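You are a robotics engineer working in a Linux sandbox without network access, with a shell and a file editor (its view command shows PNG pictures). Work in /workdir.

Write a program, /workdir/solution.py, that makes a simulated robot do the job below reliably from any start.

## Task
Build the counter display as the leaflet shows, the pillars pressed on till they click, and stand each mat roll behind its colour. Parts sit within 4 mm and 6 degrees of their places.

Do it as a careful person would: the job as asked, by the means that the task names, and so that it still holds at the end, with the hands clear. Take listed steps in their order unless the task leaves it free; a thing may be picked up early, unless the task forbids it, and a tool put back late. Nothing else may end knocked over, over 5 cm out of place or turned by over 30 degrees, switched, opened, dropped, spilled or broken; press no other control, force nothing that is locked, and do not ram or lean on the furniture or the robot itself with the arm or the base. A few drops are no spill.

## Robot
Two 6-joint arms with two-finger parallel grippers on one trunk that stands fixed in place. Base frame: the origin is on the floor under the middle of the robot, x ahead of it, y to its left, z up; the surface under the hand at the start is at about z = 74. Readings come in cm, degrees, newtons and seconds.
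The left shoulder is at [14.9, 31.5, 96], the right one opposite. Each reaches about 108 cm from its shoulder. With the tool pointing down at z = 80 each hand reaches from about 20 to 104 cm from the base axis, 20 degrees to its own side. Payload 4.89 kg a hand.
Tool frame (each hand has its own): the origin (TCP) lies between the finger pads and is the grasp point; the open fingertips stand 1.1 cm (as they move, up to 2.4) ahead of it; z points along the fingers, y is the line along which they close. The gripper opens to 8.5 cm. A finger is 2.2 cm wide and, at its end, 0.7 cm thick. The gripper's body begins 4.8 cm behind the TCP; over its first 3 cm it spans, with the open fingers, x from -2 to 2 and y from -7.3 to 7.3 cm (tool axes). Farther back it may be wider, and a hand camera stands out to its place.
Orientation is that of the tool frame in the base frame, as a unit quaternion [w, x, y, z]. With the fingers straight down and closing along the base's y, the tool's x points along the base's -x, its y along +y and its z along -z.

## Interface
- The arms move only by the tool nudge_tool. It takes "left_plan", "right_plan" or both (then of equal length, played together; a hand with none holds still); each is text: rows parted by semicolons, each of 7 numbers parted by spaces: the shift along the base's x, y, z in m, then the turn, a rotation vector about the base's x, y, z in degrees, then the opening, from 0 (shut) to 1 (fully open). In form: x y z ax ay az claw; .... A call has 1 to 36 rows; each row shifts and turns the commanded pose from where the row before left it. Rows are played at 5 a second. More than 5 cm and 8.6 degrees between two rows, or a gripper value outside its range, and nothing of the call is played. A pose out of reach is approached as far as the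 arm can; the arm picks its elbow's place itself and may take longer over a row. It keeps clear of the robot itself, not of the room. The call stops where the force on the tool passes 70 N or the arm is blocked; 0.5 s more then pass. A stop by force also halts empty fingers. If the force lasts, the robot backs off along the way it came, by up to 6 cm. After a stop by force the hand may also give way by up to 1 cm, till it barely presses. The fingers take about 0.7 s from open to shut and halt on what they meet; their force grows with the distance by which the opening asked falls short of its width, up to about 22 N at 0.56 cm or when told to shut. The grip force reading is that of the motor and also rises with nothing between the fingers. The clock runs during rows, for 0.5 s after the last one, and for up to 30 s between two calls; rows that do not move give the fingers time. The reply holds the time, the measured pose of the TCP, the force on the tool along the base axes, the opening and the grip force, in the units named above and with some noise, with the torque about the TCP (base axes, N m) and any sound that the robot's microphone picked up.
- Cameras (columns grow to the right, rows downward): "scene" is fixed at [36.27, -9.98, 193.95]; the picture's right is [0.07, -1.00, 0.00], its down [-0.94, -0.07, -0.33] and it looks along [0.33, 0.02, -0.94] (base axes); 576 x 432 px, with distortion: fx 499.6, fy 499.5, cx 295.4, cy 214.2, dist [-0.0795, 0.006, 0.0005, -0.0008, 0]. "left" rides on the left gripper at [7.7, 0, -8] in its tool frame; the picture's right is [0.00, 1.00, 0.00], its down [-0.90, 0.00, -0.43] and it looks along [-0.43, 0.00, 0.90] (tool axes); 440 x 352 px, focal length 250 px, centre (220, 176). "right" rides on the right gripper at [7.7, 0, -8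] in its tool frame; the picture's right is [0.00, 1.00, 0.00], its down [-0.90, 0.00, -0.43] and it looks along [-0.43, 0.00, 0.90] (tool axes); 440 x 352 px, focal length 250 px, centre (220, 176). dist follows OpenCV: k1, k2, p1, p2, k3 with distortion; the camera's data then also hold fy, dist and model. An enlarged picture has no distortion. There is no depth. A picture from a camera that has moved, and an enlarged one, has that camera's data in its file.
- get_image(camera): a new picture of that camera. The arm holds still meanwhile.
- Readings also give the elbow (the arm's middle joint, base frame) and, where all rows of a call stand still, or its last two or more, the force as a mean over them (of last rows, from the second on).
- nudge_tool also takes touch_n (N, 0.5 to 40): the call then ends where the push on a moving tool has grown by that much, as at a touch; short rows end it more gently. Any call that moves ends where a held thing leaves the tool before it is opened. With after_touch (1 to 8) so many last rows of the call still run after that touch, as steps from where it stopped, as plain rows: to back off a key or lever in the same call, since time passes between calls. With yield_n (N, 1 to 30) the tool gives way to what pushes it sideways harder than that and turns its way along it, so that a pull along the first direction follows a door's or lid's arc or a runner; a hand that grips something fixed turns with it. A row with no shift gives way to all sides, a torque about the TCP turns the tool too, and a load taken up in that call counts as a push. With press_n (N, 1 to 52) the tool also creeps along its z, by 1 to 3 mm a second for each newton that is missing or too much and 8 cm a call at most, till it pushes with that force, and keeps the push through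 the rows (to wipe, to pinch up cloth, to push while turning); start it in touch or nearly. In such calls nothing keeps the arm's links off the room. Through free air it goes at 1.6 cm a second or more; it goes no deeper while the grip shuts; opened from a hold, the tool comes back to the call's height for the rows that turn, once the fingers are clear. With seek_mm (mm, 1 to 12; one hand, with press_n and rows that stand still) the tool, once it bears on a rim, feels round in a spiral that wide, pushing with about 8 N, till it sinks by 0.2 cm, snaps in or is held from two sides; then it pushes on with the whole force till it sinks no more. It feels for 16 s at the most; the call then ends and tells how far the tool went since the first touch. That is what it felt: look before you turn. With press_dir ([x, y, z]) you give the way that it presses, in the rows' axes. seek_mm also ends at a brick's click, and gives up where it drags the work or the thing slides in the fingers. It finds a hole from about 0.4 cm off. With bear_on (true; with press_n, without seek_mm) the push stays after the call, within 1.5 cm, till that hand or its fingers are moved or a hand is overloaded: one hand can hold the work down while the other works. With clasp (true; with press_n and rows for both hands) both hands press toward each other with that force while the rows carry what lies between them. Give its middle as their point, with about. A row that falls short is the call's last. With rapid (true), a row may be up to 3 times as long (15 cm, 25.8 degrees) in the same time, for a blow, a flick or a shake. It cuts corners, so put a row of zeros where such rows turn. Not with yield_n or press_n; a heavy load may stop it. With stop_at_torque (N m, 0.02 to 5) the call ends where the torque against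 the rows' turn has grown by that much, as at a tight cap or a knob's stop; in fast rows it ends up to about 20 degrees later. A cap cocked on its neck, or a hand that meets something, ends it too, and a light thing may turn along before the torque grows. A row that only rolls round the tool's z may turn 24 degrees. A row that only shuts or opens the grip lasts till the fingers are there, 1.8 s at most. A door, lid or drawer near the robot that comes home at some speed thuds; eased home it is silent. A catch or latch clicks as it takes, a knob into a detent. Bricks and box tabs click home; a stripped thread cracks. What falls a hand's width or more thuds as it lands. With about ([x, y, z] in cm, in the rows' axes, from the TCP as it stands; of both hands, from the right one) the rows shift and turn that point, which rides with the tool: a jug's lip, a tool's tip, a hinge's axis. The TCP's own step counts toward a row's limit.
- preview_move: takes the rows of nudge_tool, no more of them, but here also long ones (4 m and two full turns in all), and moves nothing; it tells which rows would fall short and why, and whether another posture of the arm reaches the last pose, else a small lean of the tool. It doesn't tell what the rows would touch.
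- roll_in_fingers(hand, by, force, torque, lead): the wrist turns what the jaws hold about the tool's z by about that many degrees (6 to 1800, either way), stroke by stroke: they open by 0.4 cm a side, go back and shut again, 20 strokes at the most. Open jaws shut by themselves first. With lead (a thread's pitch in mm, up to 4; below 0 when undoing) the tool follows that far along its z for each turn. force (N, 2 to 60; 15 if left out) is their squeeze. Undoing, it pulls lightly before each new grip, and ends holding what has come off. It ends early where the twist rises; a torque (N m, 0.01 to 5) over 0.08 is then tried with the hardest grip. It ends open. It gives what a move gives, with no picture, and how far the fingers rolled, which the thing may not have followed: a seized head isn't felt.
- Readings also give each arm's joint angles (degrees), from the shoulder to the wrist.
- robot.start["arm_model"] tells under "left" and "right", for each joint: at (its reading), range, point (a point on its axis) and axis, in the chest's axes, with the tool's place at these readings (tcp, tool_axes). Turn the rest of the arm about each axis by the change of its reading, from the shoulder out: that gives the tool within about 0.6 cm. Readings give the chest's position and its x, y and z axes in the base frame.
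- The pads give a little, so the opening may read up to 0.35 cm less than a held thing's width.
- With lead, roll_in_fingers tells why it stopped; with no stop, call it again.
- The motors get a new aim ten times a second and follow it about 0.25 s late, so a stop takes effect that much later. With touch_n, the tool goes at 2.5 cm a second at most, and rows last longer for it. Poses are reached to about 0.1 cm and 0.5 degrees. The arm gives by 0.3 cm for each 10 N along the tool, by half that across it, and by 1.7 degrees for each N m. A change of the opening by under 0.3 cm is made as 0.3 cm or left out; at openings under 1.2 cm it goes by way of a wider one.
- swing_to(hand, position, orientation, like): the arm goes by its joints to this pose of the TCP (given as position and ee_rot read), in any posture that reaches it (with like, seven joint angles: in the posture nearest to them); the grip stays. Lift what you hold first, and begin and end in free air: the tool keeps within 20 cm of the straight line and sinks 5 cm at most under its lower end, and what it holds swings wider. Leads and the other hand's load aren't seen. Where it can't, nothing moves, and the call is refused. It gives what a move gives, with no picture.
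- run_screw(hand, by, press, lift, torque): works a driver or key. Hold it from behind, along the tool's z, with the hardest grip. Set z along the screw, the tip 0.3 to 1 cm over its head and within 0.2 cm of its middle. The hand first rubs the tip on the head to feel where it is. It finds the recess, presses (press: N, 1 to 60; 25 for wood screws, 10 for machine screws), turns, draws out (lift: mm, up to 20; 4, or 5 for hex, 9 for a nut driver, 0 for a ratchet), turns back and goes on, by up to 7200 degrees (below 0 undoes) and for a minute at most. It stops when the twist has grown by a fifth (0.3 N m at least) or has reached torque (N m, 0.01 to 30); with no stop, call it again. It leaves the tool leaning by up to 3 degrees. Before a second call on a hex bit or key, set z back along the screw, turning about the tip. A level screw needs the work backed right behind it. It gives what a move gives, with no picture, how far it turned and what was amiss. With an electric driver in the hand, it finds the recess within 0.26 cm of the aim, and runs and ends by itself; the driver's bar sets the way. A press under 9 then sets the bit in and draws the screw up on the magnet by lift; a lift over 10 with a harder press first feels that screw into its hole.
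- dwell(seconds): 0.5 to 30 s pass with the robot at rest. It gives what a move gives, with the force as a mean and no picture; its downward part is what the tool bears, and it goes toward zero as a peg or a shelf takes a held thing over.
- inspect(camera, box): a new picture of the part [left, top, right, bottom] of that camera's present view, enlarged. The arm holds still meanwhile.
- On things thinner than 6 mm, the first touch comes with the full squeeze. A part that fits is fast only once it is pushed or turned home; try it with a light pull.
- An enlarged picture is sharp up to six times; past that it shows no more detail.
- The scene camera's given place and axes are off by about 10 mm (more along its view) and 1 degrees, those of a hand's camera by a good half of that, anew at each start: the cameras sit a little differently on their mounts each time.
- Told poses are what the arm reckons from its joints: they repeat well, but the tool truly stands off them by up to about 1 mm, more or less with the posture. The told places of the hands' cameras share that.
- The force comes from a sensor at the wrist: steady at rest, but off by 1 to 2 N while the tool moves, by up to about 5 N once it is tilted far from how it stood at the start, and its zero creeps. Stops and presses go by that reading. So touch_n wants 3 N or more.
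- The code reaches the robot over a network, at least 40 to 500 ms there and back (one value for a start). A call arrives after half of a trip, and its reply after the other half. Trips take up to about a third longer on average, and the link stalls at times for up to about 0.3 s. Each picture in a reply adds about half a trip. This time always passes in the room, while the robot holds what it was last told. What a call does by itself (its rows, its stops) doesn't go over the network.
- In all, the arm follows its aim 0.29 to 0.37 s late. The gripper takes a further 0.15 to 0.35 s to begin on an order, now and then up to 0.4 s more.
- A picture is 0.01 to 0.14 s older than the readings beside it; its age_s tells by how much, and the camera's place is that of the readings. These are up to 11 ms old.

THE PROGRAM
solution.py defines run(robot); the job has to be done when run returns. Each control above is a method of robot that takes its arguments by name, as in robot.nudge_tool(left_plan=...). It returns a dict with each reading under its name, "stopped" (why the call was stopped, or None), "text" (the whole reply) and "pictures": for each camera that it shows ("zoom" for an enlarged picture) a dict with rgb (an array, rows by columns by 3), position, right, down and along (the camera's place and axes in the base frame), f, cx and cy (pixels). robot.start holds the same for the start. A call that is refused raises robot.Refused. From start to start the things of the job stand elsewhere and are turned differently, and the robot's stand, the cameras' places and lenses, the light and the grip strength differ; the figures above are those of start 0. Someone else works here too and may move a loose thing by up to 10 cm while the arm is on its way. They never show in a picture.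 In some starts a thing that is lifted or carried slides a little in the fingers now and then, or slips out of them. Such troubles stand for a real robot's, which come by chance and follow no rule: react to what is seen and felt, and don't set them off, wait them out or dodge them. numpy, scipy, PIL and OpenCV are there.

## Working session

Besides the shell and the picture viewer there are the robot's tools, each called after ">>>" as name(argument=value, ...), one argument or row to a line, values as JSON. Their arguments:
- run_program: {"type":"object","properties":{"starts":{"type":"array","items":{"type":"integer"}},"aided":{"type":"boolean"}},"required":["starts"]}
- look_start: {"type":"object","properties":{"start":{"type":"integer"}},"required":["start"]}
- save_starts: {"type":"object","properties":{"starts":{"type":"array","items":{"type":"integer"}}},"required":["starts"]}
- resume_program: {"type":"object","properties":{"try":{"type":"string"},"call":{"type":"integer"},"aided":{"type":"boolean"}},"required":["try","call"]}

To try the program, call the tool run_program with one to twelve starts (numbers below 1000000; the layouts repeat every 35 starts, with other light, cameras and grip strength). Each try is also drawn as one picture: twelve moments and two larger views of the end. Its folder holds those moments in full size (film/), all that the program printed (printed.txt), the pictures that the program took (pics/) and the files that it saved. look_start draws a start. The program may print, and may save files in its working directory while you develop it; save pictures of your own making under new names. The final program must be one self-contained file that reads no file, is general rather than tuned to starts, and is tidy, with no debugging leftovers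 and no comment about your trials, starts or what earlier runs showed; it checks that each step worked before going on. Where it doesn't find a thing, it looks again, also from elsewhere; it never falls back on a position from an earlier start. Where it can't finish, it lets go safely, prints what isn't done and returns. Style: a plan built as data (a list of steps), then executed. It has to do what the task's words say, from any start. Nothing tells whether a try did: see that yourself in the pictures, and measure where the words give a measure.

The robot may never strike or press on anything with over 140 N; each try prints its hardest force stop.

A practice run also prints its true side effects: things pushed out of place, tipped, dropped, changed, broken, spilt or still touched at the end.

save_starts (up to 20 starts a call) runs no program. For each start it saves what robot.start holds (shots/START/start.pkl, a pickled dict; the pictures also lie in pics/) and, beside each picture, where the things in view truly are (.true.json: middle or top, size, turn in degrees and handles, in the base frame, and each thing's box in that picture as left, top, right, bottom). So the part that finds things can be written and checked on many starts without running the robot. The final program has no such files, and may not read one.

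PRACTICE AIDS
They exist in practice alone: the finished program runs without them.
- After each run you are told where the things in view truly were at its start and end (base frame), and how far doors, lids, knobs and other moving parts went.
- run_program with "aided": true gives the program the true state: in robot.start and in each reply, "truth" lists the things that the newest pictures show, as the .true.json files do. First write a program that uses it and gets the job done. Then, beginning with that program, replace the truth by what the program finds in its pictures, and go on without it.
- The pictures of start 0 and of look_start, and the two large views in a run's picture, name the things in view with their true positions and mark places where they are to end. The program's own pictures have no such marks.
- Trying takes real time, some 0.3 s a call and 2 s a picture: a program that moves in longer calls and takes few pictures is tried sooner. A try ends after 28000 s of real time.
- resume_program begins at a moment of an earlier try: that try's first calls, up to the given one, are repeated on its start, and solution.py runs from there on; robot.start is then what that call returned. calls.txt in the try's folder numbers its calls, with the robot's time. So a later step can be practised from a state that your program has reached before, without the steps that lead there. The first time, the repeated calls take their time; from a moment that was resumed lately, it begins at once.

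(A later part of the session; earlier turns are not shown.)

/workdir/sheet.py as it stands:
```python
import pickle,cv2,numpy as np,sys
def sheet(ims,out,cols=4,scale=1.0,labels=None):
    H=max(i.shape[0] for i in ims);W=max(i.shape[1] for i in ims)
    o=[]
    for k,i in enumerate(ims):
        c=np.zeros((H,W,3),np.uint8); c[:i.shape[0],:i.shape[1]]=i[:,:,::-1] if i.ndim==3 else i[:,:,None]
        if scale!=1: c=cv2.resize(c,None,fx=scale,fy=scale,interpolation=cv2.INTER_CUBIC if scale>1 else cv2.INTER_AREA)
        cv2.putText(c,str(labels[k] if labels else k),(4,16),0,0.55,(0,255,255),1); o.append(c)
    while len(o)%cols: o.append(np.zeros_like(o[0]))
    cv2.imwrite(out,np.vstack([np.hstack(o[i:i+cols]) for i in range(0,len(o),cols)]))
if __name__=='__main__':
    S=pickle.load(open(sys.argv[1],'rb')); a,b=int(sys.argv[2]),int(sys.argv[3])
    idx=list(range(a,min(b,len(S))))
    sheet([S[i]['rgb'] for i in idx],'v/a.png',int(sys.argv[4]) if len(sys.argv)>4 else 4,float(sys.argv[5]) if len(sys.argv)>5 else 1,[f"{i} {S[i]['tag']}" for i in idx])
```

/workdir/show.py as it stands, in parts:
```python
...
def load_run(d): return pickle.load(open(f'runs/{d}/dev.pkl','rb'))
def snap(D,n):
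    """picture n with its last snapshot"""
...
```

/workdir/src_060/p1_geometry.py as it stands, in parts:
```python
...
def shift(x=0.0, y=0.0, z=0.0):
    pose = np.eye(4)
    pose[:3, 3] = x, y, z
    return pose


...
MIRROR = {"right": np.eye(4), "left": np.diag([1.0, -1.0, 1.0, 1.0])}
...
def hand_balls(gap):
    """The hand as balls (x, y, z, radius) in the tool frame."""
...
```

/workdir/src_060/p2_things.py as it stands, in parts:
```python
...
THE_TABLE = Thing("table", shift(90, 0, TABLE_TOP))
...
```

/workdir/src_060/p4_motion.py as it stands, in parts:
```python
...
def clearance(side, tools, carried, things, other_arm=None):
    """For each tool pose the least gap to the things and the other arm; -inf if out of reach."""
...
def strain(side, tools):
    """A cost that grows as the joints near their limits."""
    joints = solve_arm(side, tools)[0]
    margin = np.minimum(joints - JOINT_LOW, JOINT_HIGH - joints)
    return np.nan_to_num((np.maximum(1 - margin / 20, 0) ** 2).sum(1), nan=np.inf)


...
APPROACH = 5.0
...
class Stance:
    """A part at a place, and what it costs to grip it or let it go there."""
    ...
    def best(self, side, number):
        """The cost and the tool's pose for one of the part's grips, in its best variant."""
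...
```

View /workdir/v/a.png

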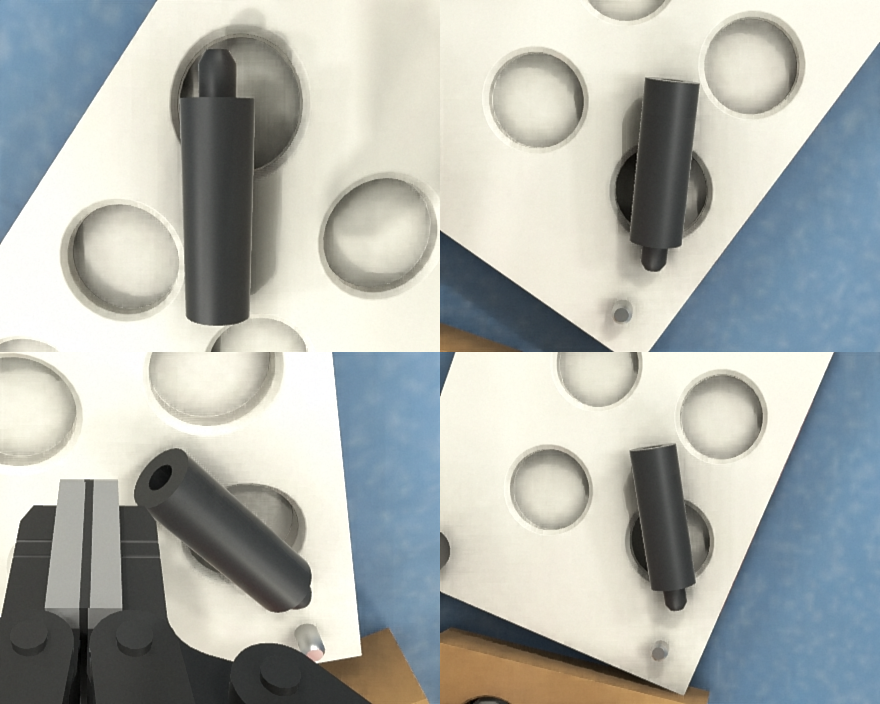

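```bash
cd /workdir; cat show.py; cat dev.py; cat wrap.py | head -120
```

```text
from dev import *
import sys
def load_run(d): return pickle.load(open(f'runs/{d}/dev.pkl','rb'))
def snap(D,n):
    """picture n with its last snapshot"""
    shots,snaps=D; sh=shots[n]; pic=Picture(sh,sh['pose'],sh['gains']); pic.rgb=sh['rgb']
    for tag,pics,idx,scene in reversed(snaps):
        for k,pose,mask in pics:
            if k==n:
                pic.pose=pose; pic.labels[mask]=0; S=[Thing(*t) for t in scene]
                return pic,[S[i] for i in idx if i is not None],S
    return pic,[],[]
if __name__=='__main__':
    ims=[];lab=[]
    for a in sys.argv[1:]:
        if '_' in a: D=load_run(a); continue
        pic,T,S=snap(D,int(a)); im=overlay(pic,T,S); m=pic.labels==0; im[m]=im[m]*.6+np.array([40,0,40]); ims.append(im); lab.append(a)
    sheet(ims,'v/a.png',3 if len(ims)!=4 else 2,1 if len(ims)>4 else 1.3,lab)
import glob,pickle,time,numpy as np,cv2
from sheet import sheet
np.set_printoptions(precision=2,suppress=True,linewidth=170)
exec(''.join(open(f).read() for f in sorted(glob.glob('/workdir/src/p*.py'))))
STARTS=(1,2,3,5,6,9,10,11,14,17,18,22)
def told(shot):
    T=np.eye(4); u,_,v=np.linalg.svd(np.column_stack([shot['right'],shot['down'],shot['along']])); T[:3,:3]=u@v; T[:3,3]=shot['position']; return T
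def dataset(s):
    S=pickle.load(open(f'/workdir/runs/008_start{s}/shots.pkl','rb')); P=[]
    for side in('right','left'):
        q=[p for p in S if p['side']==side]
        off=np.mean([(told(p)@inv(CAMERA))[:3,3]-p['p'] for p in q],0)
        for p in q:
            cam=shift(*-off)@told(p); pic=Picture(p,cam,np.ones(3,np.float32)); pic.side=side; pic.tag=p['tag']; pic.rgb=p['rgb']; pic.told=cam.copy()
            b=hand_balls(p['gap']); b[:,:3]=apply(cam@inv(CAMERA),b[:,:3]); pic.blot(b,0.5); P.append(pic)
    T={(t['name'],tuple(t['centre'])):t for p in S for t in p['truth']}
    return P,list(T.values())
PAL=np.zeros((256,3),np.uint8)
for k,c in zip((TABLE,FLOOR,WHITE,DARK,WOOD,RED,PINK,PURPLE),((90,130,220),(0,120,0),(255,255,255),(60,60,60),(220,160,60),(255,0,0),(255,150,200),(130,0,200))): PAL[k]=c
def overlay(pic,things,scene,span=.15,scale=1):
    im=cv2.resize(pic.rgb,None,fx=scale,fy=scale,interpolation=cv2.INTER_CUBIC)
    for t in things:
        if t.kind=='card holder': continue
        P,N,C=expected_edges(pic,t,scene)
        if not len(P): continue
        o,seen=measure_edges(pic,P,N,C,span)
        for u,a,b in zip(pic.project(P)[0],o,seen):
            cv2.circle(im,tuple(np.int32((u+.5)*scale).tolist()),1,(0,255,0) if np.isfinite(a) else (255,0,255) if b else (255,255,0),-1)
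    return im

def camera_pose(shot): return placed(camera_axes(shot), shot["position"])


# ================================================================ development wrapper
import pickle, time, traceback
_LOG = open('log.txt', 'w'); _PICS = []; _STATE = {'clock': 0, 'truth': {}, 'depth': 0, 'calls': 0}
np.set_printoptions(formatter={'float_kind': lambda v: f'{v:.2f}'.replace('0.', '.', int(abs(v) < .995)).replace('-.00', '0').replace('.00', '0' if abs(v) < .5 else '')}, linewidth=200)
def log(*a):
    print(f"{_STATE['clock']:6.1f} #{_STATE['calls']:<3}" + ' ' * _STATE['depth'], *a, file=_LOG, flush=True)
class _Spy:
    def __init__(s, r): s.r = r; s.start = r.start; s.Refused = r.Refused
    def __getattr__(s, n):
        def call(**k):
            r = getattr(s.r, n)(**k); _STATE['calls'] += 1
            _STATE['clock'] = r.get('clock', _STATE['clock'])
            if r.get('truth') is not None and r.get('pictures'): _STATE['truth'] = r['truth']
            if n == 'nudge_tool':
                side = 'left' if 'left_plan' in k else 'right'
                if r['stopped'] or r.get('heard') or 'touch_n' in k or 'seek_mm' in k:
                    log('.', side[0], k.get('touch_n') or ('SEEK' if 'seek_mm' in k else None), str(r['stopped'])[:0 if 'as was asked' in str(r['stopped']) else 200], 'heard' if r.get('heard') else '', r.get('heard') or '', 'p', r[side + '_position'], 'F', r[side + '_wrist_force'], 'gap', r[side + '_finger_gap'])
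            return r
        return call
_pinit = Picture.__init__
def _pi(s, shot, pose, gains):
    _pinit(s, shot, pose, gains); s.shot = shot; s.number = len(_PICS); s.truth = _STATE['truth']; _PICS.append(s)
Picture.__init__ = _pi
_NAMES = {'base': 'display base', 'deck': 'hole deck', 'card': 'header card', 'pillar': 'pillar', 'roll holder': 'roll holder', 'leaflet': 'leaflet'}
def _terr(t, pics):
    c = apply(t.pose, [0, 0, {'pillar': 3.55, 'leaflet': 13.25, 'base': 1.5, 'deck': 1.3, 'roll holder': 1.6}.get(t.kind, 7.5)])
    q = min((x for p in pics for x in (p.truth or []) if x['name'] == _NAMES.get(t.kind, 'mat roll')), key=lambda x: np.linalg.norm(c - x['centre']), default=None)
    return '' if q is None else f"err {c - q['centre']}" + (f" yaw {(yaw_of(t.pose) - q['yaw'] + 90) % 180 - 90:.1f}" if t.kind in ('base', 'deck', 'card') else '') + f" tilt {np.degrees(np.arccos(min(1, abs(t.pose[2, 2])))):.1f}/{q['tilt']}"
_SNAPS = []
def _snap(tag, pics, things, scene):
    _SNAPS.append((tag, [(p.number, p.pose.copy(), p.labels == 0) for p in pics[:6]], [scene.index(t) if t in scene else None for t in things], [(t.kind, t.pose.copy(), t.squeeze) for t in scene]))
def _wrap(owner, name, after=None):
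    f = getattr(owner, name) if isinstance(owner, type) else owner[name]
    def g(*a, **k):
        pre = after(a, None, None) if after else None
        _STATE['depth'] += 1
        try: r = f(*a, **k)
        except Trouble as e:
            if not getattr(e, 'told', 0): log('!!', name, type(e).__name__, e); e.told = 1
            raise
        finally: _STATE['depth'] -= 1
        if after: after(a, r, pre or True)
        return r
    setattr(owner, name, g) if isinstance(owner, type) else owner.__setitem__(name, g)
def _a_settle(a, r, pre):
    t = a[1][0]
    if pre is None: return [t.pose]
    if len(a) < 5 and (len(a[0]) <= 4 or not r):
        log('settle', t.kind, r, 'pic', a[0][0].number, 'moved', (t.pose - pre[0])[:3, 3], f'sup {support(a[0], a[1], a[3]):.2f}', _terr(t, a[0]))
        _snap('settle', a[0], a[1], list(a[3]))
def _a_sight(a, r, pre):
    w, arm = a[0], a[1]
    if pre is None: return [arm.in_hand, w.carrier().pose, len(_PICS)]
    P = _PICS[pre[2]:]; d = arm.in_hand @ inv(pre[0])
    log('sight', r, 'pic', pre[2], 'inhand', d[:3, 3], turn_between(np.eye(4), d), f'sup {support(P, [arm.load], w.things):.2f}', 'carrier', (w.carrier().pose - pre[1])[:2, 3], f'{yaw_of(w.carrier().pose @ inv(pre[1])):.2f} sup {support(P, w.marks(), w.things):.2f}', _terr(arm.load, P), '|', _terr(w.carrier(), P).split(' tilt')[0])
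    _snap('sight', P, [arm.load] + w.marks(), list(w.things))
def _a_check(a, r, pre):
    pass
_cs = check_seat
def check_seat(work, arm, part, seat):
    n = len(_PICS)
    lean = None
    try: lean = _cs(work, arm, part, seat); return lean
    finally:
        P = _PICS[n:]; d = inv(work.carrier().pose @ seat) @ part.pose
        log('CHECK pic', n, *(('off', d[:3, 3], turn_between(np.eye(4), d)) if lean is None else ('lean', np.degrees(lean[:2]))), f'sup {support(P, [part], work.things):.2f} carrier {support(P, work.marks(), work.things):.2f}', _terr(part, P))
        _snap('check', P, [part] + work.marks(), list(work.things))
def _a_pick(a, r, pre):
    if pre is None:
        G = a[2].handling.grips[a[3]][1]
        log('PICK', a[2].part.kind, a[1].side, 'grip', a[3], f'tilt {np.degrees(np.arctan2(G[0, 2], -G[2, 2])):.0f}', 'at', a[2].part.pose[:3, 3], f'cost {a[2].best(a[1].side, a[3])[0]:.1f}')
def _a_locate(a, r, pre):
    if pre is not None:
        log('LOCATE', r, ' '.join(f'{t.kind[:4]}{"*" * (t in a[0].display)} {support(a[1], [t], a[0].things):.2f}' + (' ' + _terr(t, a[1])[4:].split(']')[0] + ']' if max([0] + [abs(float(v)) for v in _terr(t, a[1])[5:].split(']')[0].split()]) > .3 else '') for t in a[0].things if t.kind not in ('card holder', 'unseen')))
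        _snap('locate', a[1], [t for t in a[0].things if t.kind not in ('card holder', 'unseen')], list(a[0].things))
def _a_step(a, r, pre):
    if pre is None: log('STEP', a[1].name)
_wrap(globals(), 'follow', _a_settle); _wrap(Workplace, 'locate', _a_locate)
_wrap(globals(), 'sight_in', _a_sight); _wrap(globals(), 'pick_up', _a_pick); _wrap(globals(), 'approach'); _wrap(globals(), 'fit_part', _a_step)
for _n in ('travel', 'calibrate', 'survey', 'view'): _wrap(Workplace, _n)
for _n in _EXTRA: _wrap(globals(), _n, lambda a, r, pre, _n=_n: log(_n, '->', r if isinstance(r, bool) else '') if pre and _n not in ('hover', 'put_in', 'check_seat', 'fetch') else None)
def _final():
    tr = {}
    for p in _PICS[-6:]:
        for x in p.truth or []: tr[x['name'], tuple(np.round(x['centre'], 0))] = x
    base = next((x for x in tr.values() if x['name'] == 'display base'), None)
    if base is None: return
    B = inv(shift(*base['centre'][:2], 74) @ turn(z=base['yaw'])); out = []; ok = 0
    want = {'pillar': [(x, y, 5.55) for x, y in STUDS], 'hole deck': [(0, 0, 9.3)], 'header card': [(0, s * SLOT, 16.1) for s in (1, -1)], 'mat roll': [(x, s * y, 8.7) for x, y in RECESSES for s in (1, -1)]}
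    for x in tr.values():
        if x['name'] in want:
            e = min((apply(B, x['centre']) - w for w in want[x['name']]), key=np.linalg.norm)
            out.append(f"{x['name'].split()[-1][:4]} {np.linalg.norm(e):.2f}/{x['tilt']}")
    log('FINAL', ' '.join(sorted(out)))
_run = run
def run(robot):
    t0 = time.time()
    try: _run(_Spy(robot))
    except Exception: log(traceback.format_exc()); print(traceback.format_exc()[-400:])
    try: _final()
    except Exception: log(traceback.format_exc())
    log('END', f'real {time.time() - t0:.0f}s cpu {time.process_time():.0f}s pics {len(_PICS)}')
    pickle.dump(([dict(p.shot, pose=p.pose, gains=p.gains, truth=p.truth) for p in _PICS], _SNAPS), open('dev.pkl', 'wb'))
```

```bash
cd /workdir; cat src/p2_things.py; cat src/p5_cell.py
```

```text
# ---------------------------------------------------------------- the things

TABLE_TOP = 74.0
TABLE, FLOOR, WHITE, DARK, WOOD, RED, PINK, PURPLE = (1 << bit for bit in range(8))
GAUDY = RED | PINK | PURPLE


@dataclass
class Solid:
    """A box, or a rod along z. Where it has colours, its outline is looked for in pictures."""
    pose: np.ndarray
    half: np.ndarray
    colours: int
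    is_rod: bool = False
    taper: float = 1.0

    def corners(self):
        x, y, z = self.half
        if self.is_rod:
            rim = circle(32) * self.half
        else:
            rim = np.array([(x, y, 0), (-x, y, 0), (-x, -y, 0), (x, -y, 0)])
        return apply(self.pose, np.vstack([rim - z * UP, self.taper * rim + z * UP]))

    def gap(self, points):
        """The signed distance of points from the surface."""
        local = np.abs((points - self.pose[:3, 3]) @ self.pose[:3, :3])
        if self.is_rod:
            local[..., 0], local[..., 1] = np.hypot(local[..., 0], local[..., 1]), 0
        over = local - self.half
        return np.linalg.norm(np.maximum(over, 0), axis=-1) + np.minimum(over.max(-1), 0)

    def entry(self, eye, points, margin):
        """Where the rays from the eye (0) through points (1) enter; infinite where they miss."""
        size = np.maximum(self.half + margin, 1e-4)
        start = (eye - self.pose[:3, 3]) @ self.pose[:3, :3] / size
        way = (points - eye) @ self.pose[:3, :3] / size + 1e-9
        planes = np.stack([(sign - start) / way for sign in (-1, 1)])
        near, far = planes.min(0).max(1), planes.max(0).min(1)
        if self.is_rod:
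            square = (way[:, :2] ** 2).sum(1)
            closest = -(way[:, :2] @ start[:2]) / square
            miss = ((start[:2] + closest[:, None] * way[:, :2]) ** 2).sum(1)
            chord = np.sqrt(np.maximum(1 - miss, 0) / square)
            near, far = np.maximum(near, closest - chord), np.minimum(far, closest + chord)
        return np.where((near < far) & (far > 0), near, np.inf)

    def balls(self):
        radius = self.half.min()
        axes = [np.linspace(-h, h, int(np.ceil(h)) + 1) for h in self.half - radius]
        centres = apply(self.pose, np.stack(np.meshgrid(*axes), -1).reshape(-1, 3))
        return np.column_stack([centres, np.full(len(centres), radius)])


def circle(count):
    angles = np.arange(count) * 2 * np.pi / count
    return np.column_stack([np.cos(angles), np.sin(angles), 0 * angles])


def block(length, width, low, high, colours=0, y=0.0):
    return Solid(shift(0, y, (low + high) / 2), np.array([length, width, high - low]) / 2, colours)


def rod(radius, low, high, colours=0, x=0.0, y=0.0):
    half = np.array([radius, radius, (high - low) / 2])
    return Solid(shift(x, y, (low + high) / 2), half, colours, True)


def mat_roll(colour):
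    """A mat roll: its ends and its label have its colour, the bands between them are white or grey."""
    return [rod(1.6, 0, 15), rod(1.6, 0.15, 1.1, colour), rod(1.6, 1.1, 3.35, WHITE | DARK),
            rod(1.6, 3.95, 11, colour), rod(1.6, 11.65, 13.9, WHITE | DARK), rod(1.6, 13.9, 14.85, colour)]


def leaf(side, colours=0):
    """One of the two boards of the leaflet's stand."""
    return Solid(shift(0, 4.75 * side, 13.25) @ turn(x=20 * side), np.array([21, 0.15, 14.1]), colours)


# Each thing's origin is the middle of its underside; its front is towards -y.
STUDS = [(x, y) for x in (-10.4, 10.4) for y in (-5.7, 5.7)]
COLUMNS = {"red roll": -5.8, "pink roll": 0.0, "purple roll": 5.8}
ROWS = (-4.2, 1.6)
RECESSES = [(x, y) for x in COLUMNS.values() for y in ROWS]
SLOT = 5.7
CARD_PLACE = shift(0, SLOT, 8.6)
TAGS = [Solid(shift(x, -7.5, 1.04), np.array([2.33, 0.01, 0.68]), GAUDY) for x in COLUMNS.values()]
SHAPES = {
    "base": [block(24, 15, 0, 2), block(24, 15, 1.99, 2, WHITE)] + TAGS
    + [rod(0.4, 2, 3, 0, *at) for at in STUDS],
    "pillar": [rod(0.98, 0, 6, DARK), rod(0.49, 6, 6.8, DARK),
               replace(rod(0.49, 6.8, 7.1, DARK), taper=0.6)],
    "deck": [block(24, 15, 0, 0.6, WOOD), block(18.1, 1.5, 0.6, 2.6, WOOD, SLOT)],
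    "card": [block(17, 0.4, 0, 15, WHITE | RED | PINK)]
    + [block(16.87, 0.02, 10.48, 14.93, RED | PINK, y) for y in (-0.2, 0.2)],
    "roll holder": [block(19, 12.8, 0, 3.2, WOOD)],
    "card holder": [block(20, 7, 0, 1.6), block(18.1, 1.5, 1.6, 3.4)],
    "table": [block(300, 300, -30, 0)],
    "unseen": [block(140, 70, 0, 17), block(140, 30, 0, 27, 0, 28)],
    "leaflet": [leaf(-1, WHITE), leaf(1), block(41, 18.5, 0, 0.4)],
    **{kind: mat_roll(colour) for kind, colour in zip(COLUMNS, (RED, PINK, PURPLE))},
}
HOLES = {"deck": [rod(1.78, 0, 0.45, WOOD, *at) for at in RECESSES]}


@dataclass(eq=False)
class Thing:
    kind: str
    pose: np.ndarray
    squeeze: float = 1.0  # a roll gives between the fingers

    def solids(self, shapes=SHAPES):
        return [replace(solid, pose=self.pose @ solid.pose, half=solid.half * (1, self.squeeze, 1))
                for solid in shapes.get(self.kind, [])]

    def corners(self):
        return np.vstack([solid.corners() for solid in self.solids()])

    def is_rod(self):
        return SHAPES[self.kind][0].is_rod

    def is_lying(self):
        return abs(self.pose[2, 2]) < 0.5

    def middle(self):
        return self.solids()[0].pose[:3, 3]

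    def gap(self, points):
        return np.min([solid.gap(points) for solid in self.solids()], axis=0)


THE_TABLE = Thing("table", shift(90, 0, TABLE_TOP))
UNSEEN = Thing("unseen", shift(90, 0, TABLE_TOP) @ turn(z=-90))  # where things may stand before a look


# ---------------------------------------------------------------- the workplace

# Poses of the right hand; the left one's are their mirror images.
PARKED = shift(45, -55, 110) @ DOWN
OVERVIEWS = [shift(60, -25, 113) @ pointing(0, 5), shift(77, -38, 111) @ pointing(90, 0),
             shift(75, -8, 110) @ pointing(-90, 0)]
OTHER_VIEWS = [shift(62, -46, 112) @ pointing(0, 5), shift(86, -24, 112) @ pointing(0, 10, 140),
               shift(66, -4, 112) @ pointing(10, 5)]
LOOSE = ["leaflet", "deck", "card", *COLUMNS, *COLUMNS, "roll holder"] + ["pillar"] * 4


def mirrored(side, pose):
    return MIRROR[side] @ pose @ MIRROR[side]


def holder_under_card(things):
    """These things, with the card's holder under the card as long as that stands in it."""
    for card in things:
        if card.kind == "card" and np.allclose(card.pose[2, 2:], (1, TABLE_TOP + 1.6)):
            holder = Thing("card holder", card.pose @ shift(z=-1.6))
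            return [thing for thing in things if thing.kind != holder.kind] + [holder]
    return things


class Workplace:
    """The two arms and what is known of the things on the table."""

    def __init__(self, robot):
        self.arms = {side: Arm(robot, side) for side in MIRROR}
        self.things = [UNSEEN]
        self.display = []  # the base and the parts that sit on it
        self.table = None  # the outline of the table top, as far as it was seen
        self.homes = {}  # where things of each kind stood before they were dragged
        self.tried, self.setbacks = [], 0  # the grips and the troubles of the present step
        self.dice = np.random.default_rng(0)

    def other(self, arm):
        return next(other for other in self.arms.values() if other is not arm)

    def loaded(self):
        return [arm for arm in self.arms.values() if arm.load]

    def all_but(self, *excepted):
        return [thing for thing in self.things if thing not in excepted]

    def loose(self, kind):
        return [thing for thing in self.all_but(*self.display) if thing.kind == kind]

    def carrier(self):
        """The part of the display that the next parts go into."""
        return next((part for part in self.display if part.kind == "deck"), self.display[0])

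    def seat(self, place):
        """A place on the base, told from the carrier."""
        return inv(self.carrier().pose) @ self.display[0].pose @ place

    def marks(self):
        """The parts that show best where the display stands."""
        return self.display if self.carrier().kind == "base" else [self.carrier()]

    def is_over_table(self, thing):
        corners = thing.solids()[0].corners()
        return min(cv2.pointPolygonTest(self.table, corner[:2].tolist(), True) for corner in corners) >= 0

    # ---- moving

    def gaps(self, arm):
        carried, things = arm.carried(), self.all_but(arm.load) + [THE_TABLE]
        other = self.other(arm).balls()
        return lambda tools: clearance(arm.side, tools, carried, things, other)

    def travel(self, arm, goal, opening=None):
        arm.is_watching = False
        arm.take_way(route(arm.side, arm.tool, goal, self.gaps(arm)), opening)

    def park(self, arm):
        goal = mirrored(arm.side, PARKED)
        if distance(arm.tool, goal) > 2:
            self.travel(arm, goal)

    def park_both(self):
        """Parks the arms in whichever order leaves each a free way."""
        first, second = self.arms.values()
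        try:
            self.park(first)
        except Trouble:
            self.park(second)
            self.park(first)
        self.park(second)

    def rise(self, arm, height):
        """Goes straight up by so much, or as far as that is free."""
        way = straight(arm.tool, shift(z=height) @ arm.tool)
        gaps = self.gaps(arm)([arm.tool] + way)
        free = np.logical_and.accumulate(gaps[1:] > min(gaps[0] - 0.1, 1.0))
        if free.any():
            arm.go(way[free.sum() - 1])

    def take_turn(self, side):
        self.park(self.other(self.arms[side]))
        return self.arms[side]

    # ---- looking

    def view(self, arm, subjects, distances, dislike):
        """Brings the camera to a free viewpoint on these things, the one disliked least."""
        spots = np.array([subject.middle() for subject in subjects])
        tools = np.concatenate([viewpoints(arm.side, spots.mean(0), away) for away in distances])
        tools = tools[reachable(arm.side, tools)]
        joints, eyes = solve_arm(arm.side, tools)[0], (tools @ CAMERA)[:, :3, 3]
        sights = spots.mean(0) - eyes
        sights /= np.linalg.norm(sights, axis=1, keepdims=True)
        working = self.other(arm).balls()
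        around = self.all_but(UNSEEN, *subjects) + [THE_TABLE]
        solids = [solid for thing in around for solid in thing.solids()]
        solids += [Solid(shift(*ball[:3]), np.full(3, ball[3]), 0, True) for ball in working if ball[3] > 2]
        corners = subjects[0].solids()[0].corners()
        targets = np.vstack([spots, 0.2 * spots[0] + 0.8 * corners[::len(corners) // 8]])
        hidden = np.mean([np.min([s.entry(spot, eyes, 0.7) for s in solids], 0) < 1 for spot in targets], 0)
        effort = np.abs(joints - solve_arm(arm.side, arm.tool)[0]).max(1) / 150
        costs = dislike(sights, joints) + 10 * hidden + np.nan_to_num(effort) + 3 * strain(arm.side, tools)
        costs += self.dice.uniform(0, 2 * self.setbacks, len(costs))  # after a trouble: from elsewhere
        # The other arm may be at work: it needs room to go on downward.
        room = np.vstack([working, working - (0, 0, 6, 0)])
        free = clearance(arm.side, tools, arm.carried(), self.things + [THE_TABLE], room) > 3.5
        if free.any():
            self.travel(arm, tools[free][costs[free].argmin()])
        elif max(distances) < 70:
            self.view(arm, subjects, [max(distances) + 10], dislike)
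        else:
            raise Trouble("no place to look from")

    def overview(self, views):
        pictures = {}
        self.park_both()
        for side in MIRROR:
            arm, pictures[side] = self.take_turn(side), []
            for view in views:
                self.travel(arm, mirrored(side, view), None if arm.load else FULL_GAP)
                pictures[side].append(arm.picture())
                pictures[side][-1].blot(arm.balls()[arm.load_rows()], 1.5)
        return pictures

    def calibrate(self):
        """Finds the base and, from pictures of it all round, how the cameras sit on the hands."""
        pictures = self.overview(OVERVIEWS + OTHER_VIEWS * bool(self.setbacks))
        score, base = find_base(pictures.values())
        if score < 0.33:
            raise Trouble("the base is not to be seen")
        for side in ("left", "right"):
            arm = self.take_turn(side)
            for roll in (85, 0, -85, -150):
                self.view(arm, [base], (36, 42),
                          lambda sights, joints: np.abs(joints[:, 5] - roll) / 20 + 4 * sights[:, 2])
                pictures[side].append(arm.picture())
        every = sum(pictures.values(), [])
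        told = {side: pictures[side][0].pose for side in MIRROR}
        adjust_cameras(pictures.values(), [base])
        face_front(base, every)
        score, deck = find("deck", every, [base])
        marks = [base, deck] if score > 0.3 else [base]
        adjust_cameras(pictures.values(), marks, FINE)
        enough = 0.6 - 0.1 * self.setbacks  # if it stays low, the camera is blurry
        if min(support(own, [base], marks) for own in pictures.values()) < enough:
            raise Trouble("the pictures of the base do not agree")
        for side, arm in self.arms.items():
            arm.mount = arm.mount @ inv(told[side]) @ pictures[side][0].pose
            arm.hand_margin = 0.35
        self.display, self.things = [base], [UNSEEN] + marks
        self.table = cv2.convexHull(np.float32(GRID[table_share(every, [], 6) > 0.75]))
        return every

    def survey(self, pictures=None):
        """Brings what is known up to date; looks from elsewhere too if anything is missing."""
        pictures = pictures or sum(self.overview(OVERVIEWS).values(), [])
        if not self.locate(pictures):
            self.things.append(UNSEEN)
            self.locate(pictures + sum(self.overview(OTHER_VIEWS).values(), []))

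    def locate(self, pictures):
        """Keeps the things that are where they were and searches for the rest; True if none lack."""
        held = [arm.load for arm in self.loaded()]
        scene = self.all_but(UNSEEN, *held)
        complete = self.locate_display(pictures, scene)
        if complete:
            self.display = [part for part in self.display if part.kind not in (*COLUMNS, "card")
                            or support(pictures, [part], scene, 0.8 if part.kind == "card" else 0.3) > 0.3]
        known = self.display + held + [
            thing for thing in self.all_but(UNSEEN, *self.display, *held)
            if thing.kind == "card holder" or follow(pictures, [thing], [thing], scene)]
        for number, kind in enumerate(LOOSE):
            if sum(thing.kind == kind for thing in known) <= LOOSE[:number].count(kind):
                thing = look_for(kind, pictures, known, self.setbacks and kind in HANDLING)
                if thing:
                    known.append(thing)
                else:
                    complete = False
                    known += self.loose(kind) if kind == "leaflet" else []
            known = holder_under_card(known)
        self.things = known
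        for thing in self.all_but(*self.display):
            if thing.kind in COLUMNS:
                follow(pictures, [thing], [thing], known)
        return complete

    def locate_display(self, pictures, scene):
        carrier = self.carrier()
        if follow(pictures, self.marks(), self.display, scene):
            return True
        height = carrier.pose[2, 3] - TABLE_TOP
        _, layers, yaws = RESTS[carrier.kind][0]
        rest = shift(z=height), [(level + height, colours) for level, colours in layers], yaws
        held = [arm.load for arm in self.loaded()]
        score, found = find(carrier.kind, pictures, held, [rest])
        if score < 0.15:
            return False
        if carrier.kind == "base":
            face_front(found, pictures)
        motion = found.pose @ inv(carrier.pose)
        for part in self.display:
            part.pose = motion @ part.pose
        return follow(pictures, self.marks(), self.display, self.display + held)
```

```bash
cd /workdir; cat > t199.py <<'E'
from show import *
D=load_run('061_start199')
for n in (23,30):
    pic,T,S=snap(D,n)
    print(n,[(t.kind,t.pose[:3,3].round(1).tolist()) for t in S])
    p=T[0]; print(p.pose)
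    others=[t for t in S if t is not p]
    st=Stance(p,others)
    for number,(c,g) in enumerate(st.handling.grips):
        row=[]
        for side in MIRROR:
            hold=g; tools=np.array([p.pose@tw@hold for tw in st.handling.twins])
            ok=np.isfinite(strain(side,tools))&(tools[:,2,2]<-0.2)
            if not ok.any(): row.append('unreach'); continue
            hand=hand_balls(st.handling.opening); tl=tools[ok]
            near=[tl@shift(z=-b) for b in (0,1.5,3,APPROACH)]
            own=clearance(side,near,hand,[p,THE_TABLE]).reshape(4,-1).min(0)
            per={t.kind+str(i):clearance(side,near,hand,[t]).reshape(4,-1).min(0) for i,t in enumerate(others)}
            gaps=np.min(list(per.values()),0); k=np.minimum(own-.15,gaps-.2).argmax()
            worst=min(per,key=lambda q:per[q][k])
            row.append(f'own {own[k]:.2f} gap {gaps[k]:.2f} {worst} cost {st.best(side,number)[0]:.1f}')
        print(number,f'{c:.1f} tilt {np.degrees(np.arctan2(g[0,2],-g[2,2])):.0f} h {g[2,3]:.1f}',row)
E
python3 t199.py
```

```text
23 [('base', [80.1, 0.3, 74.0]), ('pillar', [88.2, 8.9, 76.0]), ('deck', [87.2, -36.5, 74.0]), ('leaflet', [110.3, -7.2, 74.0]), ('card', [96.2, 27.0, 75.6]), ('red roll', [77.1, 22.6, 74.6]), ('pink roll', [77.1, 34.1, 74.6]), ('purple roll', [77.1, 28.3, 74.6]), ('red roll', [82.8, 28.3, 74.6]), ('pink roll', [82.9, 22.5, 74.6]), ('purple roll', [82.9, 34.1, 74.6]), ('roll holder', [79.9, 28.3, 74.0]), ('pillar', [71.6, -17.3, 75.0]), ('pillar', [60.3, -34.8, 75.0]), ('pillar', [79.4, 1.3, 76.9]), ('card holder', [96.2, 27.0, 74.0])]
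[[ 0.9   0.11 -0.42 79.41]
 [ 0.42  0.06  0.91  1.34]
 [ 0.13 -0.99  0.01 76.92]
 [ 0.    0.    0.    1.  ]]
0 21.8 tilt -45 h 4.9 ['own 0.75 gap -0.83 base0 cost inf', 'own 0.73 gap -0.82 base0 cost inf']
1 21.3 tilt -30 h 5.0 ['own -0.72 gap -0.98 base0 cost inf', 'own -0.71 gap -0.97 base0 cost inf']
2 20.8 tilt -15 h 5.1 ['own -inf gap -inf base0 cost inf', 'own -5.56 gap -0.86 base0 cost inf']
3 0.3 tilt 0 h 5.1 ['unreach', 'unreach']
4 0.2 tilt 15 h 5.1 ['own -inf gap -inf base0 cost inf', 'own -5.56 gap -0.86 base0 cost inf']
5 0.7 tilt 30 h 5.0 ['own 0.89 gap -0.98 base0 cost inf', 'own 0.87 gap -0.97 base0 cost inf']
6 1.2 tilt 45 h 4.9 ['own 0.75 gap -0.83 base0 cost inf', 'own 0.73 gap -0.82 base0 cost inf']
7 23.6 tilt -65 h 5.1 ['own 0.93 gap -0.07 base0 cost inf', 'own 0.93 gap -0.07 base0 cost inf']
8 23.4 tilt -55 h 5.4 ['own 0.92 gap -0.08 base0 cost inf', 'own 0.92 gap -0.08 base0 cost inf']
9 23.1 tilt -45 h 5.9 ['own 0.92 gap -0.09 base0 cost inf', 'own 0.92 gap -0.09 base0 cost inf']
10 3.1 tilt 45 h 5.9 ['own 0.92 gap -0.09 base0 cost inf', 'own 0.92 gap -0.09 base0 cost inf']
11 3.4 tilt 55 h 5.4 ['own 0.92 gap -0.08 base0 cost inf', 'own 0.92 gap -0.08 base0 cost inf']
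12 3.6 tilt 65 h 5.1 ['own 0.93 gap -0.07 base0 cost inf', 'own 0.93 gap -0.07 base0 cost inf']
13 6.2 tilt -120 h -0.4 ['own 0.92 gap 0.11 base0 cost inf', 'own 0.92 gap -0.96 base0 cost inf']
14 6.2 tilt -90 h 0.8 ['own 0.98 gap 0.12 base0 cost inf', 'own 0.98 gap 0.12 base0 cost inf']
15 6.2 tilt -60 h 2.0 ['own 0.92 gap 0.13 base0 cost inf', 'own 0.92 gap 0.13 base0 cost inf']
16 6.2 tilt 60 h 2.0 ['own 0.92 gap 0.13 base0 cost inf', 'own 0.92 gap 0.13 base0 cost inf']
17 6.2 tilt 90 h 0.8 ['own 0.98 gap 0.12 base0 cost inf', 'own 0.98 gap 0.12 base0 cost inf']
18 6.2 tilt 120 h -0.4 ['own 0.92 gap 0.11 base0 cost inf', 'own 0.92 gap -0.96 base0 cost inf']
19 5.0 tilt -120 h 0.8 ['own 0.92 gap 0.12 base0 cost inf', 'own 0.92 gap -0.51 base0 cost inf']
20 5.0 tilt -90 h 2.0 ['own 0.98 gap 0.14 base0 cost inf', 'own 0.98 gap 0.14 base0 cost inf']
21 5.0 tilt -60 h 3.2 ['own 0.92 gap 0.14 base0 cost inf', 'own 0.92 gap 0.14 base0 cost inf']
22 5.0 tilt 60 h 3.2 ['own 0.92 gap 0.14 base0 cost inf', 'own 0.92 gap 0.14 base0 cost inf']
23 5.0 tilt 90 h 2.0 ['own 0.98 gap 0.14 base0 cost inf', 'own 0.98 gap 0.14 base0 cost inf']
24 5.0 tilt 120 h 0.8 ['own 0.92 gap 0.12 base0 cost inf', 'own 0.92 gap -0.51 base0 cost inf']
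25 4.0 tilt -120 h 1.8 ['own 0.92 gap 0.13 base0 cost inf', 'own 0.92 gap -0.50 base0 cost inf']
26 4.0 tilt -90 h 3.0 ['own 0.98 gap 0.14 base0 cost inf', 'own 0.98 gap 0.14 base0 cost inf']
27 4.0 tilt -60 h 4.2 ['own 0.92 gap 0.15 base0 cost inf', 'own 0.92 gap 0.15 base0 cost inf']
28 4.0 tilt 60 h 4.2 ['own 0.92 gap 0.15 base0 cost inf', 'own 0.92 gap 0.15 base0 cost inf']
29 4.0 tilt 90 h 3.0 ['own 0.98 gap 0.14 base0 cost inf', 'own 0.98 gap 0.14 base0 cost inf']
30 4.0 tilt 120 h 1.8 ['own 0.92 gap 0.13 base0 cost inf', 'own 0.92 gap -0.50 base0 cost inf']
31 5.0 tilt -120 h 2.8 ['own 0.92 gap 0.14 base0 cost inf', 'own 0.92 gap -0.49 base0 cost inf']
32 5.0 tilt -90 h 4.0 ['own 0.98 gap 0.15 base0 cost inf', 'own 0.98 gap 0.15 base0 cost inf']
33 5.0 tilt -60 h 5.2 ['own 0.92 gap 0.16 base0 cost inf', 'own 0.92 gap 0.16 base0 cost inf']
34 5.0 tilt 60 h 5.2 ['own 0.92 gap 0.16 base0 cost inf', 'own 0.92 gap 0.16 base0 cost inf']
35 5.0 tilt 90 h 4.0 ['own 0.98 gap 0.15 base0 cost inf', 'own 0.98 gap 0.15 base0 cost inf']
36 5.0 tilt 120 h 2.8 ['own 0.92 gap 0.14 base0 cost inf', 'own 0.92 gap -0.49 base0 cost inf']
37 6.2 tilt -120 h 4.0 ['own 0.92 gap 0.15 base0 cost inf', 'own 0.92 gap -0.48 base0 cost inf']
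38 6.2 tilt -90 h 5.2 ['own 0.98 gap 0.17 base0 cost inf', 'own 0.98 gap 0.17 base0 cost inf']
39 6.2 tilt -60 h 6.4 ['own 0.92 gap 0.17 base0 cost inf', 'own 0.92 gap 0.17 base0 cost inf']
40 6.2 tilt 60 h 6.4 ['own 0.92 gap 0.17 base0 cost inf', 'own 0.92 gap 0.17 base0 cost inf']
41 6.2 tilt 90 h 5.2 ['own 0.98 gap 0.17 base0 cost inf', 'own 0.98 gap 0.17 base0 cost inf']
42 6.2 tilt 120 h 4.0 ['own 0.92 gap 0.15 base0 cost inf', 'own 0.92 gap -0.48 base0 cost inf']
30 [('base', [78.8, 3.7, 74.0]), ('pillar', [87.1, 12.1, 76.0]), ('deck', [87.2, -36.5, 74.0]), ('leaflet', [110.3, -7.2, 74.0]), ('card', [96.2, 27.0, 75.6]), ('red roll', [77.1, 22.5, 74.6]), ('pink roll', [77.1, 34.1, 74.6]), ('purple roll', [77.1, 28.3, 74.6]), ('red roll', [82.9, 28.3, 74.6]), ('pink roll', [82.9, 22.5, 74.6]), ('purple roll', [82.9, 34.1, 74.6]), ('roll holder', [80.0, 28.3, 74.0]), ('pillar', [71.6, -17.3, 75.0]), ('pillar', [60.3, -34.8, 75.0]), ('pillar', [77.3, 6.4, 76.9]), ('card holder', [96.2, 27.0, 74.0])]
[[ 0.96  0.12 -0.24 77.32]
 [ 0.24  0.04  0.97  6.44]
 [ 0.13 -0.99  0.01 76.92]
 [ 0.    0.    0.    1.  ]]
0 21.8 tilt -45 h 4.9 ['own 0.22 gap -1.37 base0 cost inf', 'own 0.75 gap -0.90 red roll5 cost inf']
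1 21.3 tilt -30 h 5.0 ['own -inf gap -inf base0 cost inf', 'own -0.72 gap -1.85 roll holder11 cost inf']
2 20.8 tilt -15 h 5.1 ['unreach', 'own -3.71 gap -2.95 red roll5 cost inf']
3 0.3 tilt 0 h 5.1 ['unreach', 'unreach']
4 0.2 tilt 15 h 5.1 ['unreach', 'own -2.36 gap -2.49 roll holder11 cost inf']
5 0.7 tilt 30 h 5.0 ['own -inf gap -inf base0 cost inf', 'own -1.31 gap -1.49 base0 cost inf']
6 1.2 tilt 45 h 4.9 ['own 0.22 gap -1.37 base0 cost inf', 'own 0.75 gap -0.90 red roll5 cost inf']
7 23.6 tilt -65 h 5.1 ['own 0.93 gap -0.07 base0 cost inf', 'own 0.93 gap -0.07 base0 cost inf']
8 23.4 tilt -55 h 5.4 ['own 0.92 gap -0.69 base0 cost inf', 'own 0.92 gap -0.08 base0 cost inf']
9 23.1 tilt -45 h 5.9 ['own 0.92 gap -0.70 base0 cost inf', 'own 0.92 gap -0.70 base0 cost inf']
10 3.1 tilt 45 h 5.9 ['own 0.92 gap -0.70 base0 cost inf', 'own 0.92 gap -0.70 base0 cost inf']
11 3.4 tilt 55 h 5.4 ['own 0.92 gap -0.69 base0 cost inf', 'own 0.92 gap -0.08 base0 cost inf']
12 3.6 tilt 65 h 5.1 ['own 0.93 gap -0.07 base0 cost inf', 'own 0.93 gap -0.07 base0 cost inf']
13 6.2 tilt -120 h -0.4 ['own 0.92 gap 0.11 base0 cost inf', 'own 0.92 gap 0.11 base0 cost inf']
14 6.2 tilt -90 h 0.8 ['own 0.98 gap 0.12 base0 cost inf', 'own 0.98 gap 0.12 base0 cost inf']
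15 6.2 tilt -60 h 2.0 ['own 0.92 gap 0.13 base0 cost inf', 'own 0.92 gap 0.13 base0 cost inf']
16 6.2 tilt 60 h 2.0 ['own 0.92 gap 0.13 base0 cost inf', 'own 0.92 gap 0.13 base0 cost inf']
17 6.2 tilt 90 h 0.8 ['own 0.98 gap 0.12 base0 cost inf', 'own 0.98 gap 0.12 base0 cost inf']
18 6.2 tilt 120 h -0.4 ['own 0.92 gap 0.11 base0 cost inf', 'own 0.92 gap 0.11 base0 cost inf']
19 5.0 tilt -120 h 0.8 ['own 0.92 gap 0.12 base0 cost inf', 'own 0.92 gap 0.12 base0 cost inf']
20 5.0 tilt -90 h 2.0 ['own 0.98 gap 0.14 base0 cost inf', 'own 0.98 gap 0.14 base0 cost inf']
21 5.0 tilt -60 h 3.2 ['own 0.92 gap 0.14 base0 cost inf', 'own 0.92 gap 0.14 base0 cost inf']
22 5.0 tilt 60 h 3.2 ['own 0.92 gap 0.14 base0 cost inf', 'own 0.92 gap 0.14 base0 cost inf']
23 5.0 tilt 90 h 2.0 ['own 0.98 gap 0.14 base0 cost inf', 'own 0.98 gap 0.14 base0 cost inf']
24 5.0 tilt 120 h 0.8 ['own 0.92 gap 0.12 base0 cost inf', 'own 0.92 gap 0.12 base0 cost inf']
25 4.0 tilt -120 h 1.8 ['own 0.92 gap 0.13 base0 cost inf', 'own 0.92 gap 0.13 base0 cost inf']
26 4.0 tilt -90 h 3.0 ['own 0.98 gap 0.14 base0 cost inf', 'own 0.98 gap 0.14 base0 cost inf']
27 4.0 tilt -60 h 4.2 ['own 0.92 gap 0.15 base0 cost inf', 'own 0.92 gap 0.15 base0 cost inf']
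28 4.0 tilt 60 h 4.2 ['own 0.92 gap 0.15 base0 cost inf', 'own 0.92 gap 0.15 base0 cost inf']
29 4.0 tilt 90 h 3.0 ['own 0.98 gap 0.14 base0 cost inf', 'own 0.98 gap 0.14 base0 cost inf']
30 4.0 tilt 120 h 1.8 ['own 0.92 gap 0.13 base0 cost inf', 'own 0.92 gap 0.13 base0 cost inf']
31 5.0 tilt -120 h 2.8 ['own 0.92 gap 0.14 base0 cost inf', 'own 0.92 gap 0.14 base0 cost inf']
32 5.0 tilt -90 h 4.0 ['own 0.98 gap 0.15 base0 cost inf', 'own 0.98 gap 0.15 base0 cost inf']
33 5.0 tilt -60 h 5.2 ['own 0.92 gap -0.47 base0 cost inf', 'own 0.92 gap 0.16 base0 cost inf']
34 5.0 tilt 60 h 5.2 ['own 0.92 gap -0.47 base0 cost inf', 'own 0.92 gap 0.16 base0 cost inf']
35 5.0 tilt 90 h 4.0 ['own 0.98 gap 0.15 base0 cost inf', 'own 0.98 gap 0.15 base0 cost inf']
36 5.0 tilt 120 h 2.8 ['own 0.92 gap 0.14 base0 cost inf', 'own 0.92 gap 0.14 base0 cost inf']
37 6.2 tilt -120 h 4.0 ['own 0.92 gap 0.15 base0 cost inf', 'own 0.92 gap 0.15 base0 cost inf']
38 6.2 tilt -90 h 5.2 ['own 0.98 gap 0.17 base0 cost inf', 'own 0.98 gap 0.17 base0 cost inf']
39 6.2 tilt -60 h 6.4 ['own 0.92 gap -0.36 base0 cost inf', 'own 0.92 gap 0.09 red roll5 cost inf']
40 6.2 tilt 60 h 6.4 ['own 0.92 gap -0.36 base0 cost inf', 'own 0.92 gap 0.09 red roll5 cost inf']
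41 6.2 tilt 90 h 5.2 ['own 0.98 gap 0.17 base0 cost inf', 'own 0.98 gap 0.17 base0 cost inf']
42 6.2 tilt 120 h 4.0 ['own 0.92 gap 0.15 base0 cost inf', 'own 0.92 gap 0.15 base0 cost inf']
```

```bash
cd /workdir; grep -H "\. [lr] 12 " runs/0[3-6]*/log.txt | sed 's#runs/##; s#/log.txt:##' | cut -c1-170 | tail -40; grep -n "skews\|SKEWS" src/*.py mc.py
```

```text
053_start96 762.8 #21      . l 12 None   p [82.28, 9.48, 77.29] F [0.0, -0.7, -0.4] gap 0.0
054_start96 764.6 #21      . l 12 None   p [81.3, 9.63, 77.36] F [-0.2, -0.4, 0.3] gap 0.0
054_start96 766.6 #22      . l 12 None   p [78.37, 10.09, 77.34] F [1.0, -1.0, 0.7] gap 0.0
061_start199 228.8 #75      . l 12 None   p [77.55, 5.21, 78.79] F [1.6, -3.6, -0.3] gap 0.0
061_start199 353.1 #111     . l 12 None   p [76.29, 10.57, 78.94] F [0.2, -5.4, 1.2] gap 0.0
061_start199 496.6 #147     . l 12 None   p [75.1, 15.81, 79.05] F [1.3, -4.1, 0.0] gap 0.0
src/p4_motion.py:304:SKEWS = either_way(0, 6, 12, 17, 22)
src/p4_motion.py:324:    def __init__(self, part, things, headroom=0.0, skews=(0,)):
src/p4_motion.py:325:        self.part, self.things, self.skews = part, things, skews
src/p4_motion.py:336:        return Stance(part, things, self.lift - self.rise, self.skews)
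src/p4_motion.py:344:                              for skew in self.skews for tool in square])
src/p4_motion.py:345:            costs = np.repeat(np.abs(self.skews) / 2.5, len(self.handling.twins)) + self.costs(side, tools)
src/p6_job.py:590:    return min(((Stance(part, work.all_but(part), skews=SKEWS if step.kind == "card" else (0,)),
```

```bash
cd /workdir; cat runs/061_start196/log.txt | grep -v "sight\|settle .* True\| \. [lr] \|CHECK\|press_home" | cut -c1-200 | head -70; echo; cat runs/061_start197/log.txt | grep -v "sight\|settle .* True\| \. [lr] \|CHECK\|press_home\|PICK\|STEP" | cut -c1-200 | head -30
```

```text
  73.6 #32   LOCATE True base* 0.98 deck 0.99 leaf 0.81 card 0.72 red  0.68 pink 0.74 purp 0.60 red  0.61 pink 0.71 purp 0.60 roll 0.97 pill 0.90 pill 0.80 [.38 .33 0] pill 0.81 pill 0.90
  73.6 #32  STEP pillar 1 on its stud
 116.2 #34    PICK pillar left grip 4 tilt 15 at [64 -22.90 74] cost 0.0
 140.1 #50  STEP pillar 2 on its stud
 151.0 #52    PICK pillar right grip 4 tilt 15 at [68.96 -22.32 74] cost 0.0
 174.0 #68  STEP pillar 3 on its stud
 180.1 #70    examine -> 
 190.3 #72    PICK pillar right grip 10 tilt 45 at [66.85 -33.59 75] cost 0.4
 190.3 #73     settle pillar False pic 21 moved [0 0 0] sup 0.00 err [.01 7.44 0] tilt 90.0/90
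 190.3 #73     !! pick_up Trouble the pillar is not where it was
 190.3 #73  free_hands -> 
 229.8 #87    settle pillar False pic 22 moved [0 0 0] sup 0.00 err [.01 7.44 0] tilt 90.0/90
 229.8 #87   LOCATE True base* 0.94 pill* 0.85 pill* 0.90 deck 0.97 leaf 0.76 card 0.72 red  0.62 pink 0.71 purp 0.58 red  0.55 pink 0.75 purp 0.56 roll 0.94 pill 0.89 pill 0.89
 229.8 #87  STEP pillar 3 on its stud
 252.1 #90    examine -> 
 265.7 #92    PICK pillar left grip 10 tilt 45 at [69.23 -40.48 75] cost 0.3
 288.0 #105 STEP pillar 4 on its stud
 299.7 #108   examine -> 
 302.7 #109   PICK pillar right grip 10 tilt 45 at [65.95 -41.87 75] cost 0.3
 325.0 #122 STEP the deck on the pillars
 329.7 #123   PICK deck right grip 21 tilt -0 at [82.31 -31.51 74] cost 0.2
 411.3 #186 STEP the back red roll
 420.0 #188   PICK red roll right grip 4 tilt 20 at [66.11 9.95 74.60] cost 0.2
 445.3 #202 STEP the front red roll
 456.8 #204   PICK red roll left grip 5 tilt 20 at [70.88 16.64 74.60] cost 0.3
 485.4 #220 STEP the back pink roll
 488.9 #221   PICK pink roll left grip 4 tilt 20 at [71.80 10.87 74.60] cost 0.0
 513.2 #235 STEP the back purple roll
 527.8 #237   PICK purple roll right grip 4 tilt 20 at [70.07 22.30 74.60] cost 0.0
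 555.8 #253 STEP the front pink roll
 565.5 #255   PICK pink roll left grip 4 tilt 20 at [64.36 21.45 74.60] cost 0.1
 590.3 #269 STEP the front purple roll
 594.1 #270   PICK purple roll left grip 4 tilt 20 at [65.23 15.70 74.60] cost 0.0
 620.0 #286 STEP the header card in its slot
 625.9 #287   PICK card left grip 23 tilt 20 at [86.26 25.18 75.60] cost 0.2
 667.7 #311  set_upright -> 
 713.3 #326  LOCATE True base* 0.82 pill* 0.49 pill* 0.38 pill* 0.56 pill* 0.66 deck* 0.92 red * 0.67 red * 0.70 pink* 0.73 purp* 0.64 pink* 0.67 purp* 0.59 card* 0.81 leaf 0.74 roll 0.93
 713.3 #326 free_hands -> 
 720.4 #327 FINAL card 0.09/0 deck 0.10/0 pill 0.06/0 pill 0.07/0 pill 0.11/0 pill 0.14/0 roll 0.13/0 roll 0.13/0 roll 0.14/0 roll 0.14/0 roll 0.16/0 roll 0.17/0
 720.4 #327 END real 754s cpu 129s pics 97

  75.2 #32   LOCATE True base* 0.99 deck 0.99 leaf 0.86 card 0.88 red  0.70 pink 0.78 purp 0.64 red  0.70 pink 0.74 purp 0.68 roll 0.96 pill 0.96 pill 0.89 pill 0.91 pill 0.90
 225.7 #84    examine -> 
 228.7 #86     settle pillar False pic 22 moved [0 0 0] sup 0.01 err [3.69 -4.56 0] tilt 90.0/90
 228.7 #86     !! pick_up Trouble the pillar is not where it was
 228.7 #86  free_hands -> 
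 268.9 #100   settle pillar False pic 23 moved [0 0 0] sup 0.00 err [3.69 -4.56 0] tilt 90.0/90
 268.9 #100  LOCATE True base* 0.97 pill* 0.90 pill* 0.88 pill* 0.83 deck 0.99 leaf 0.87 card 0.88 red  0.73 pink 0.75 purp 0.63 red  0.72 pink 0.75 purp 0.63 roll 0.92 pill 0.95
 291.1 #103   examine -> 
 602.6 #255  set_upright -> 
 646.3 #270  LOCATE True base* 0.71 pill* 0.40 pill* 0.61 pill* 0.64 pill* 0.70 deck* 0.92 red * 0.71 pink* 0.79 purp* 0.69 red * 0.68 pink* 0.70 purp* 0.57 card* 0.75 leaf 0.86 roll 0.96
 646.3 #270 free_hands -> 
 653.1 #271 FINAL card 0.06/0 deck 0.10/0 pill 0.05/0 pill 0.05/0 pill 0.07/0 pill 0.07/0 roll 0.01/0 roll 0.05/0 roll 0.06/0 roll 0.07/0 roll 0.09/0 roll 0.19/0
 653.1 #271 END real 657s cpu 98s pics 72
```

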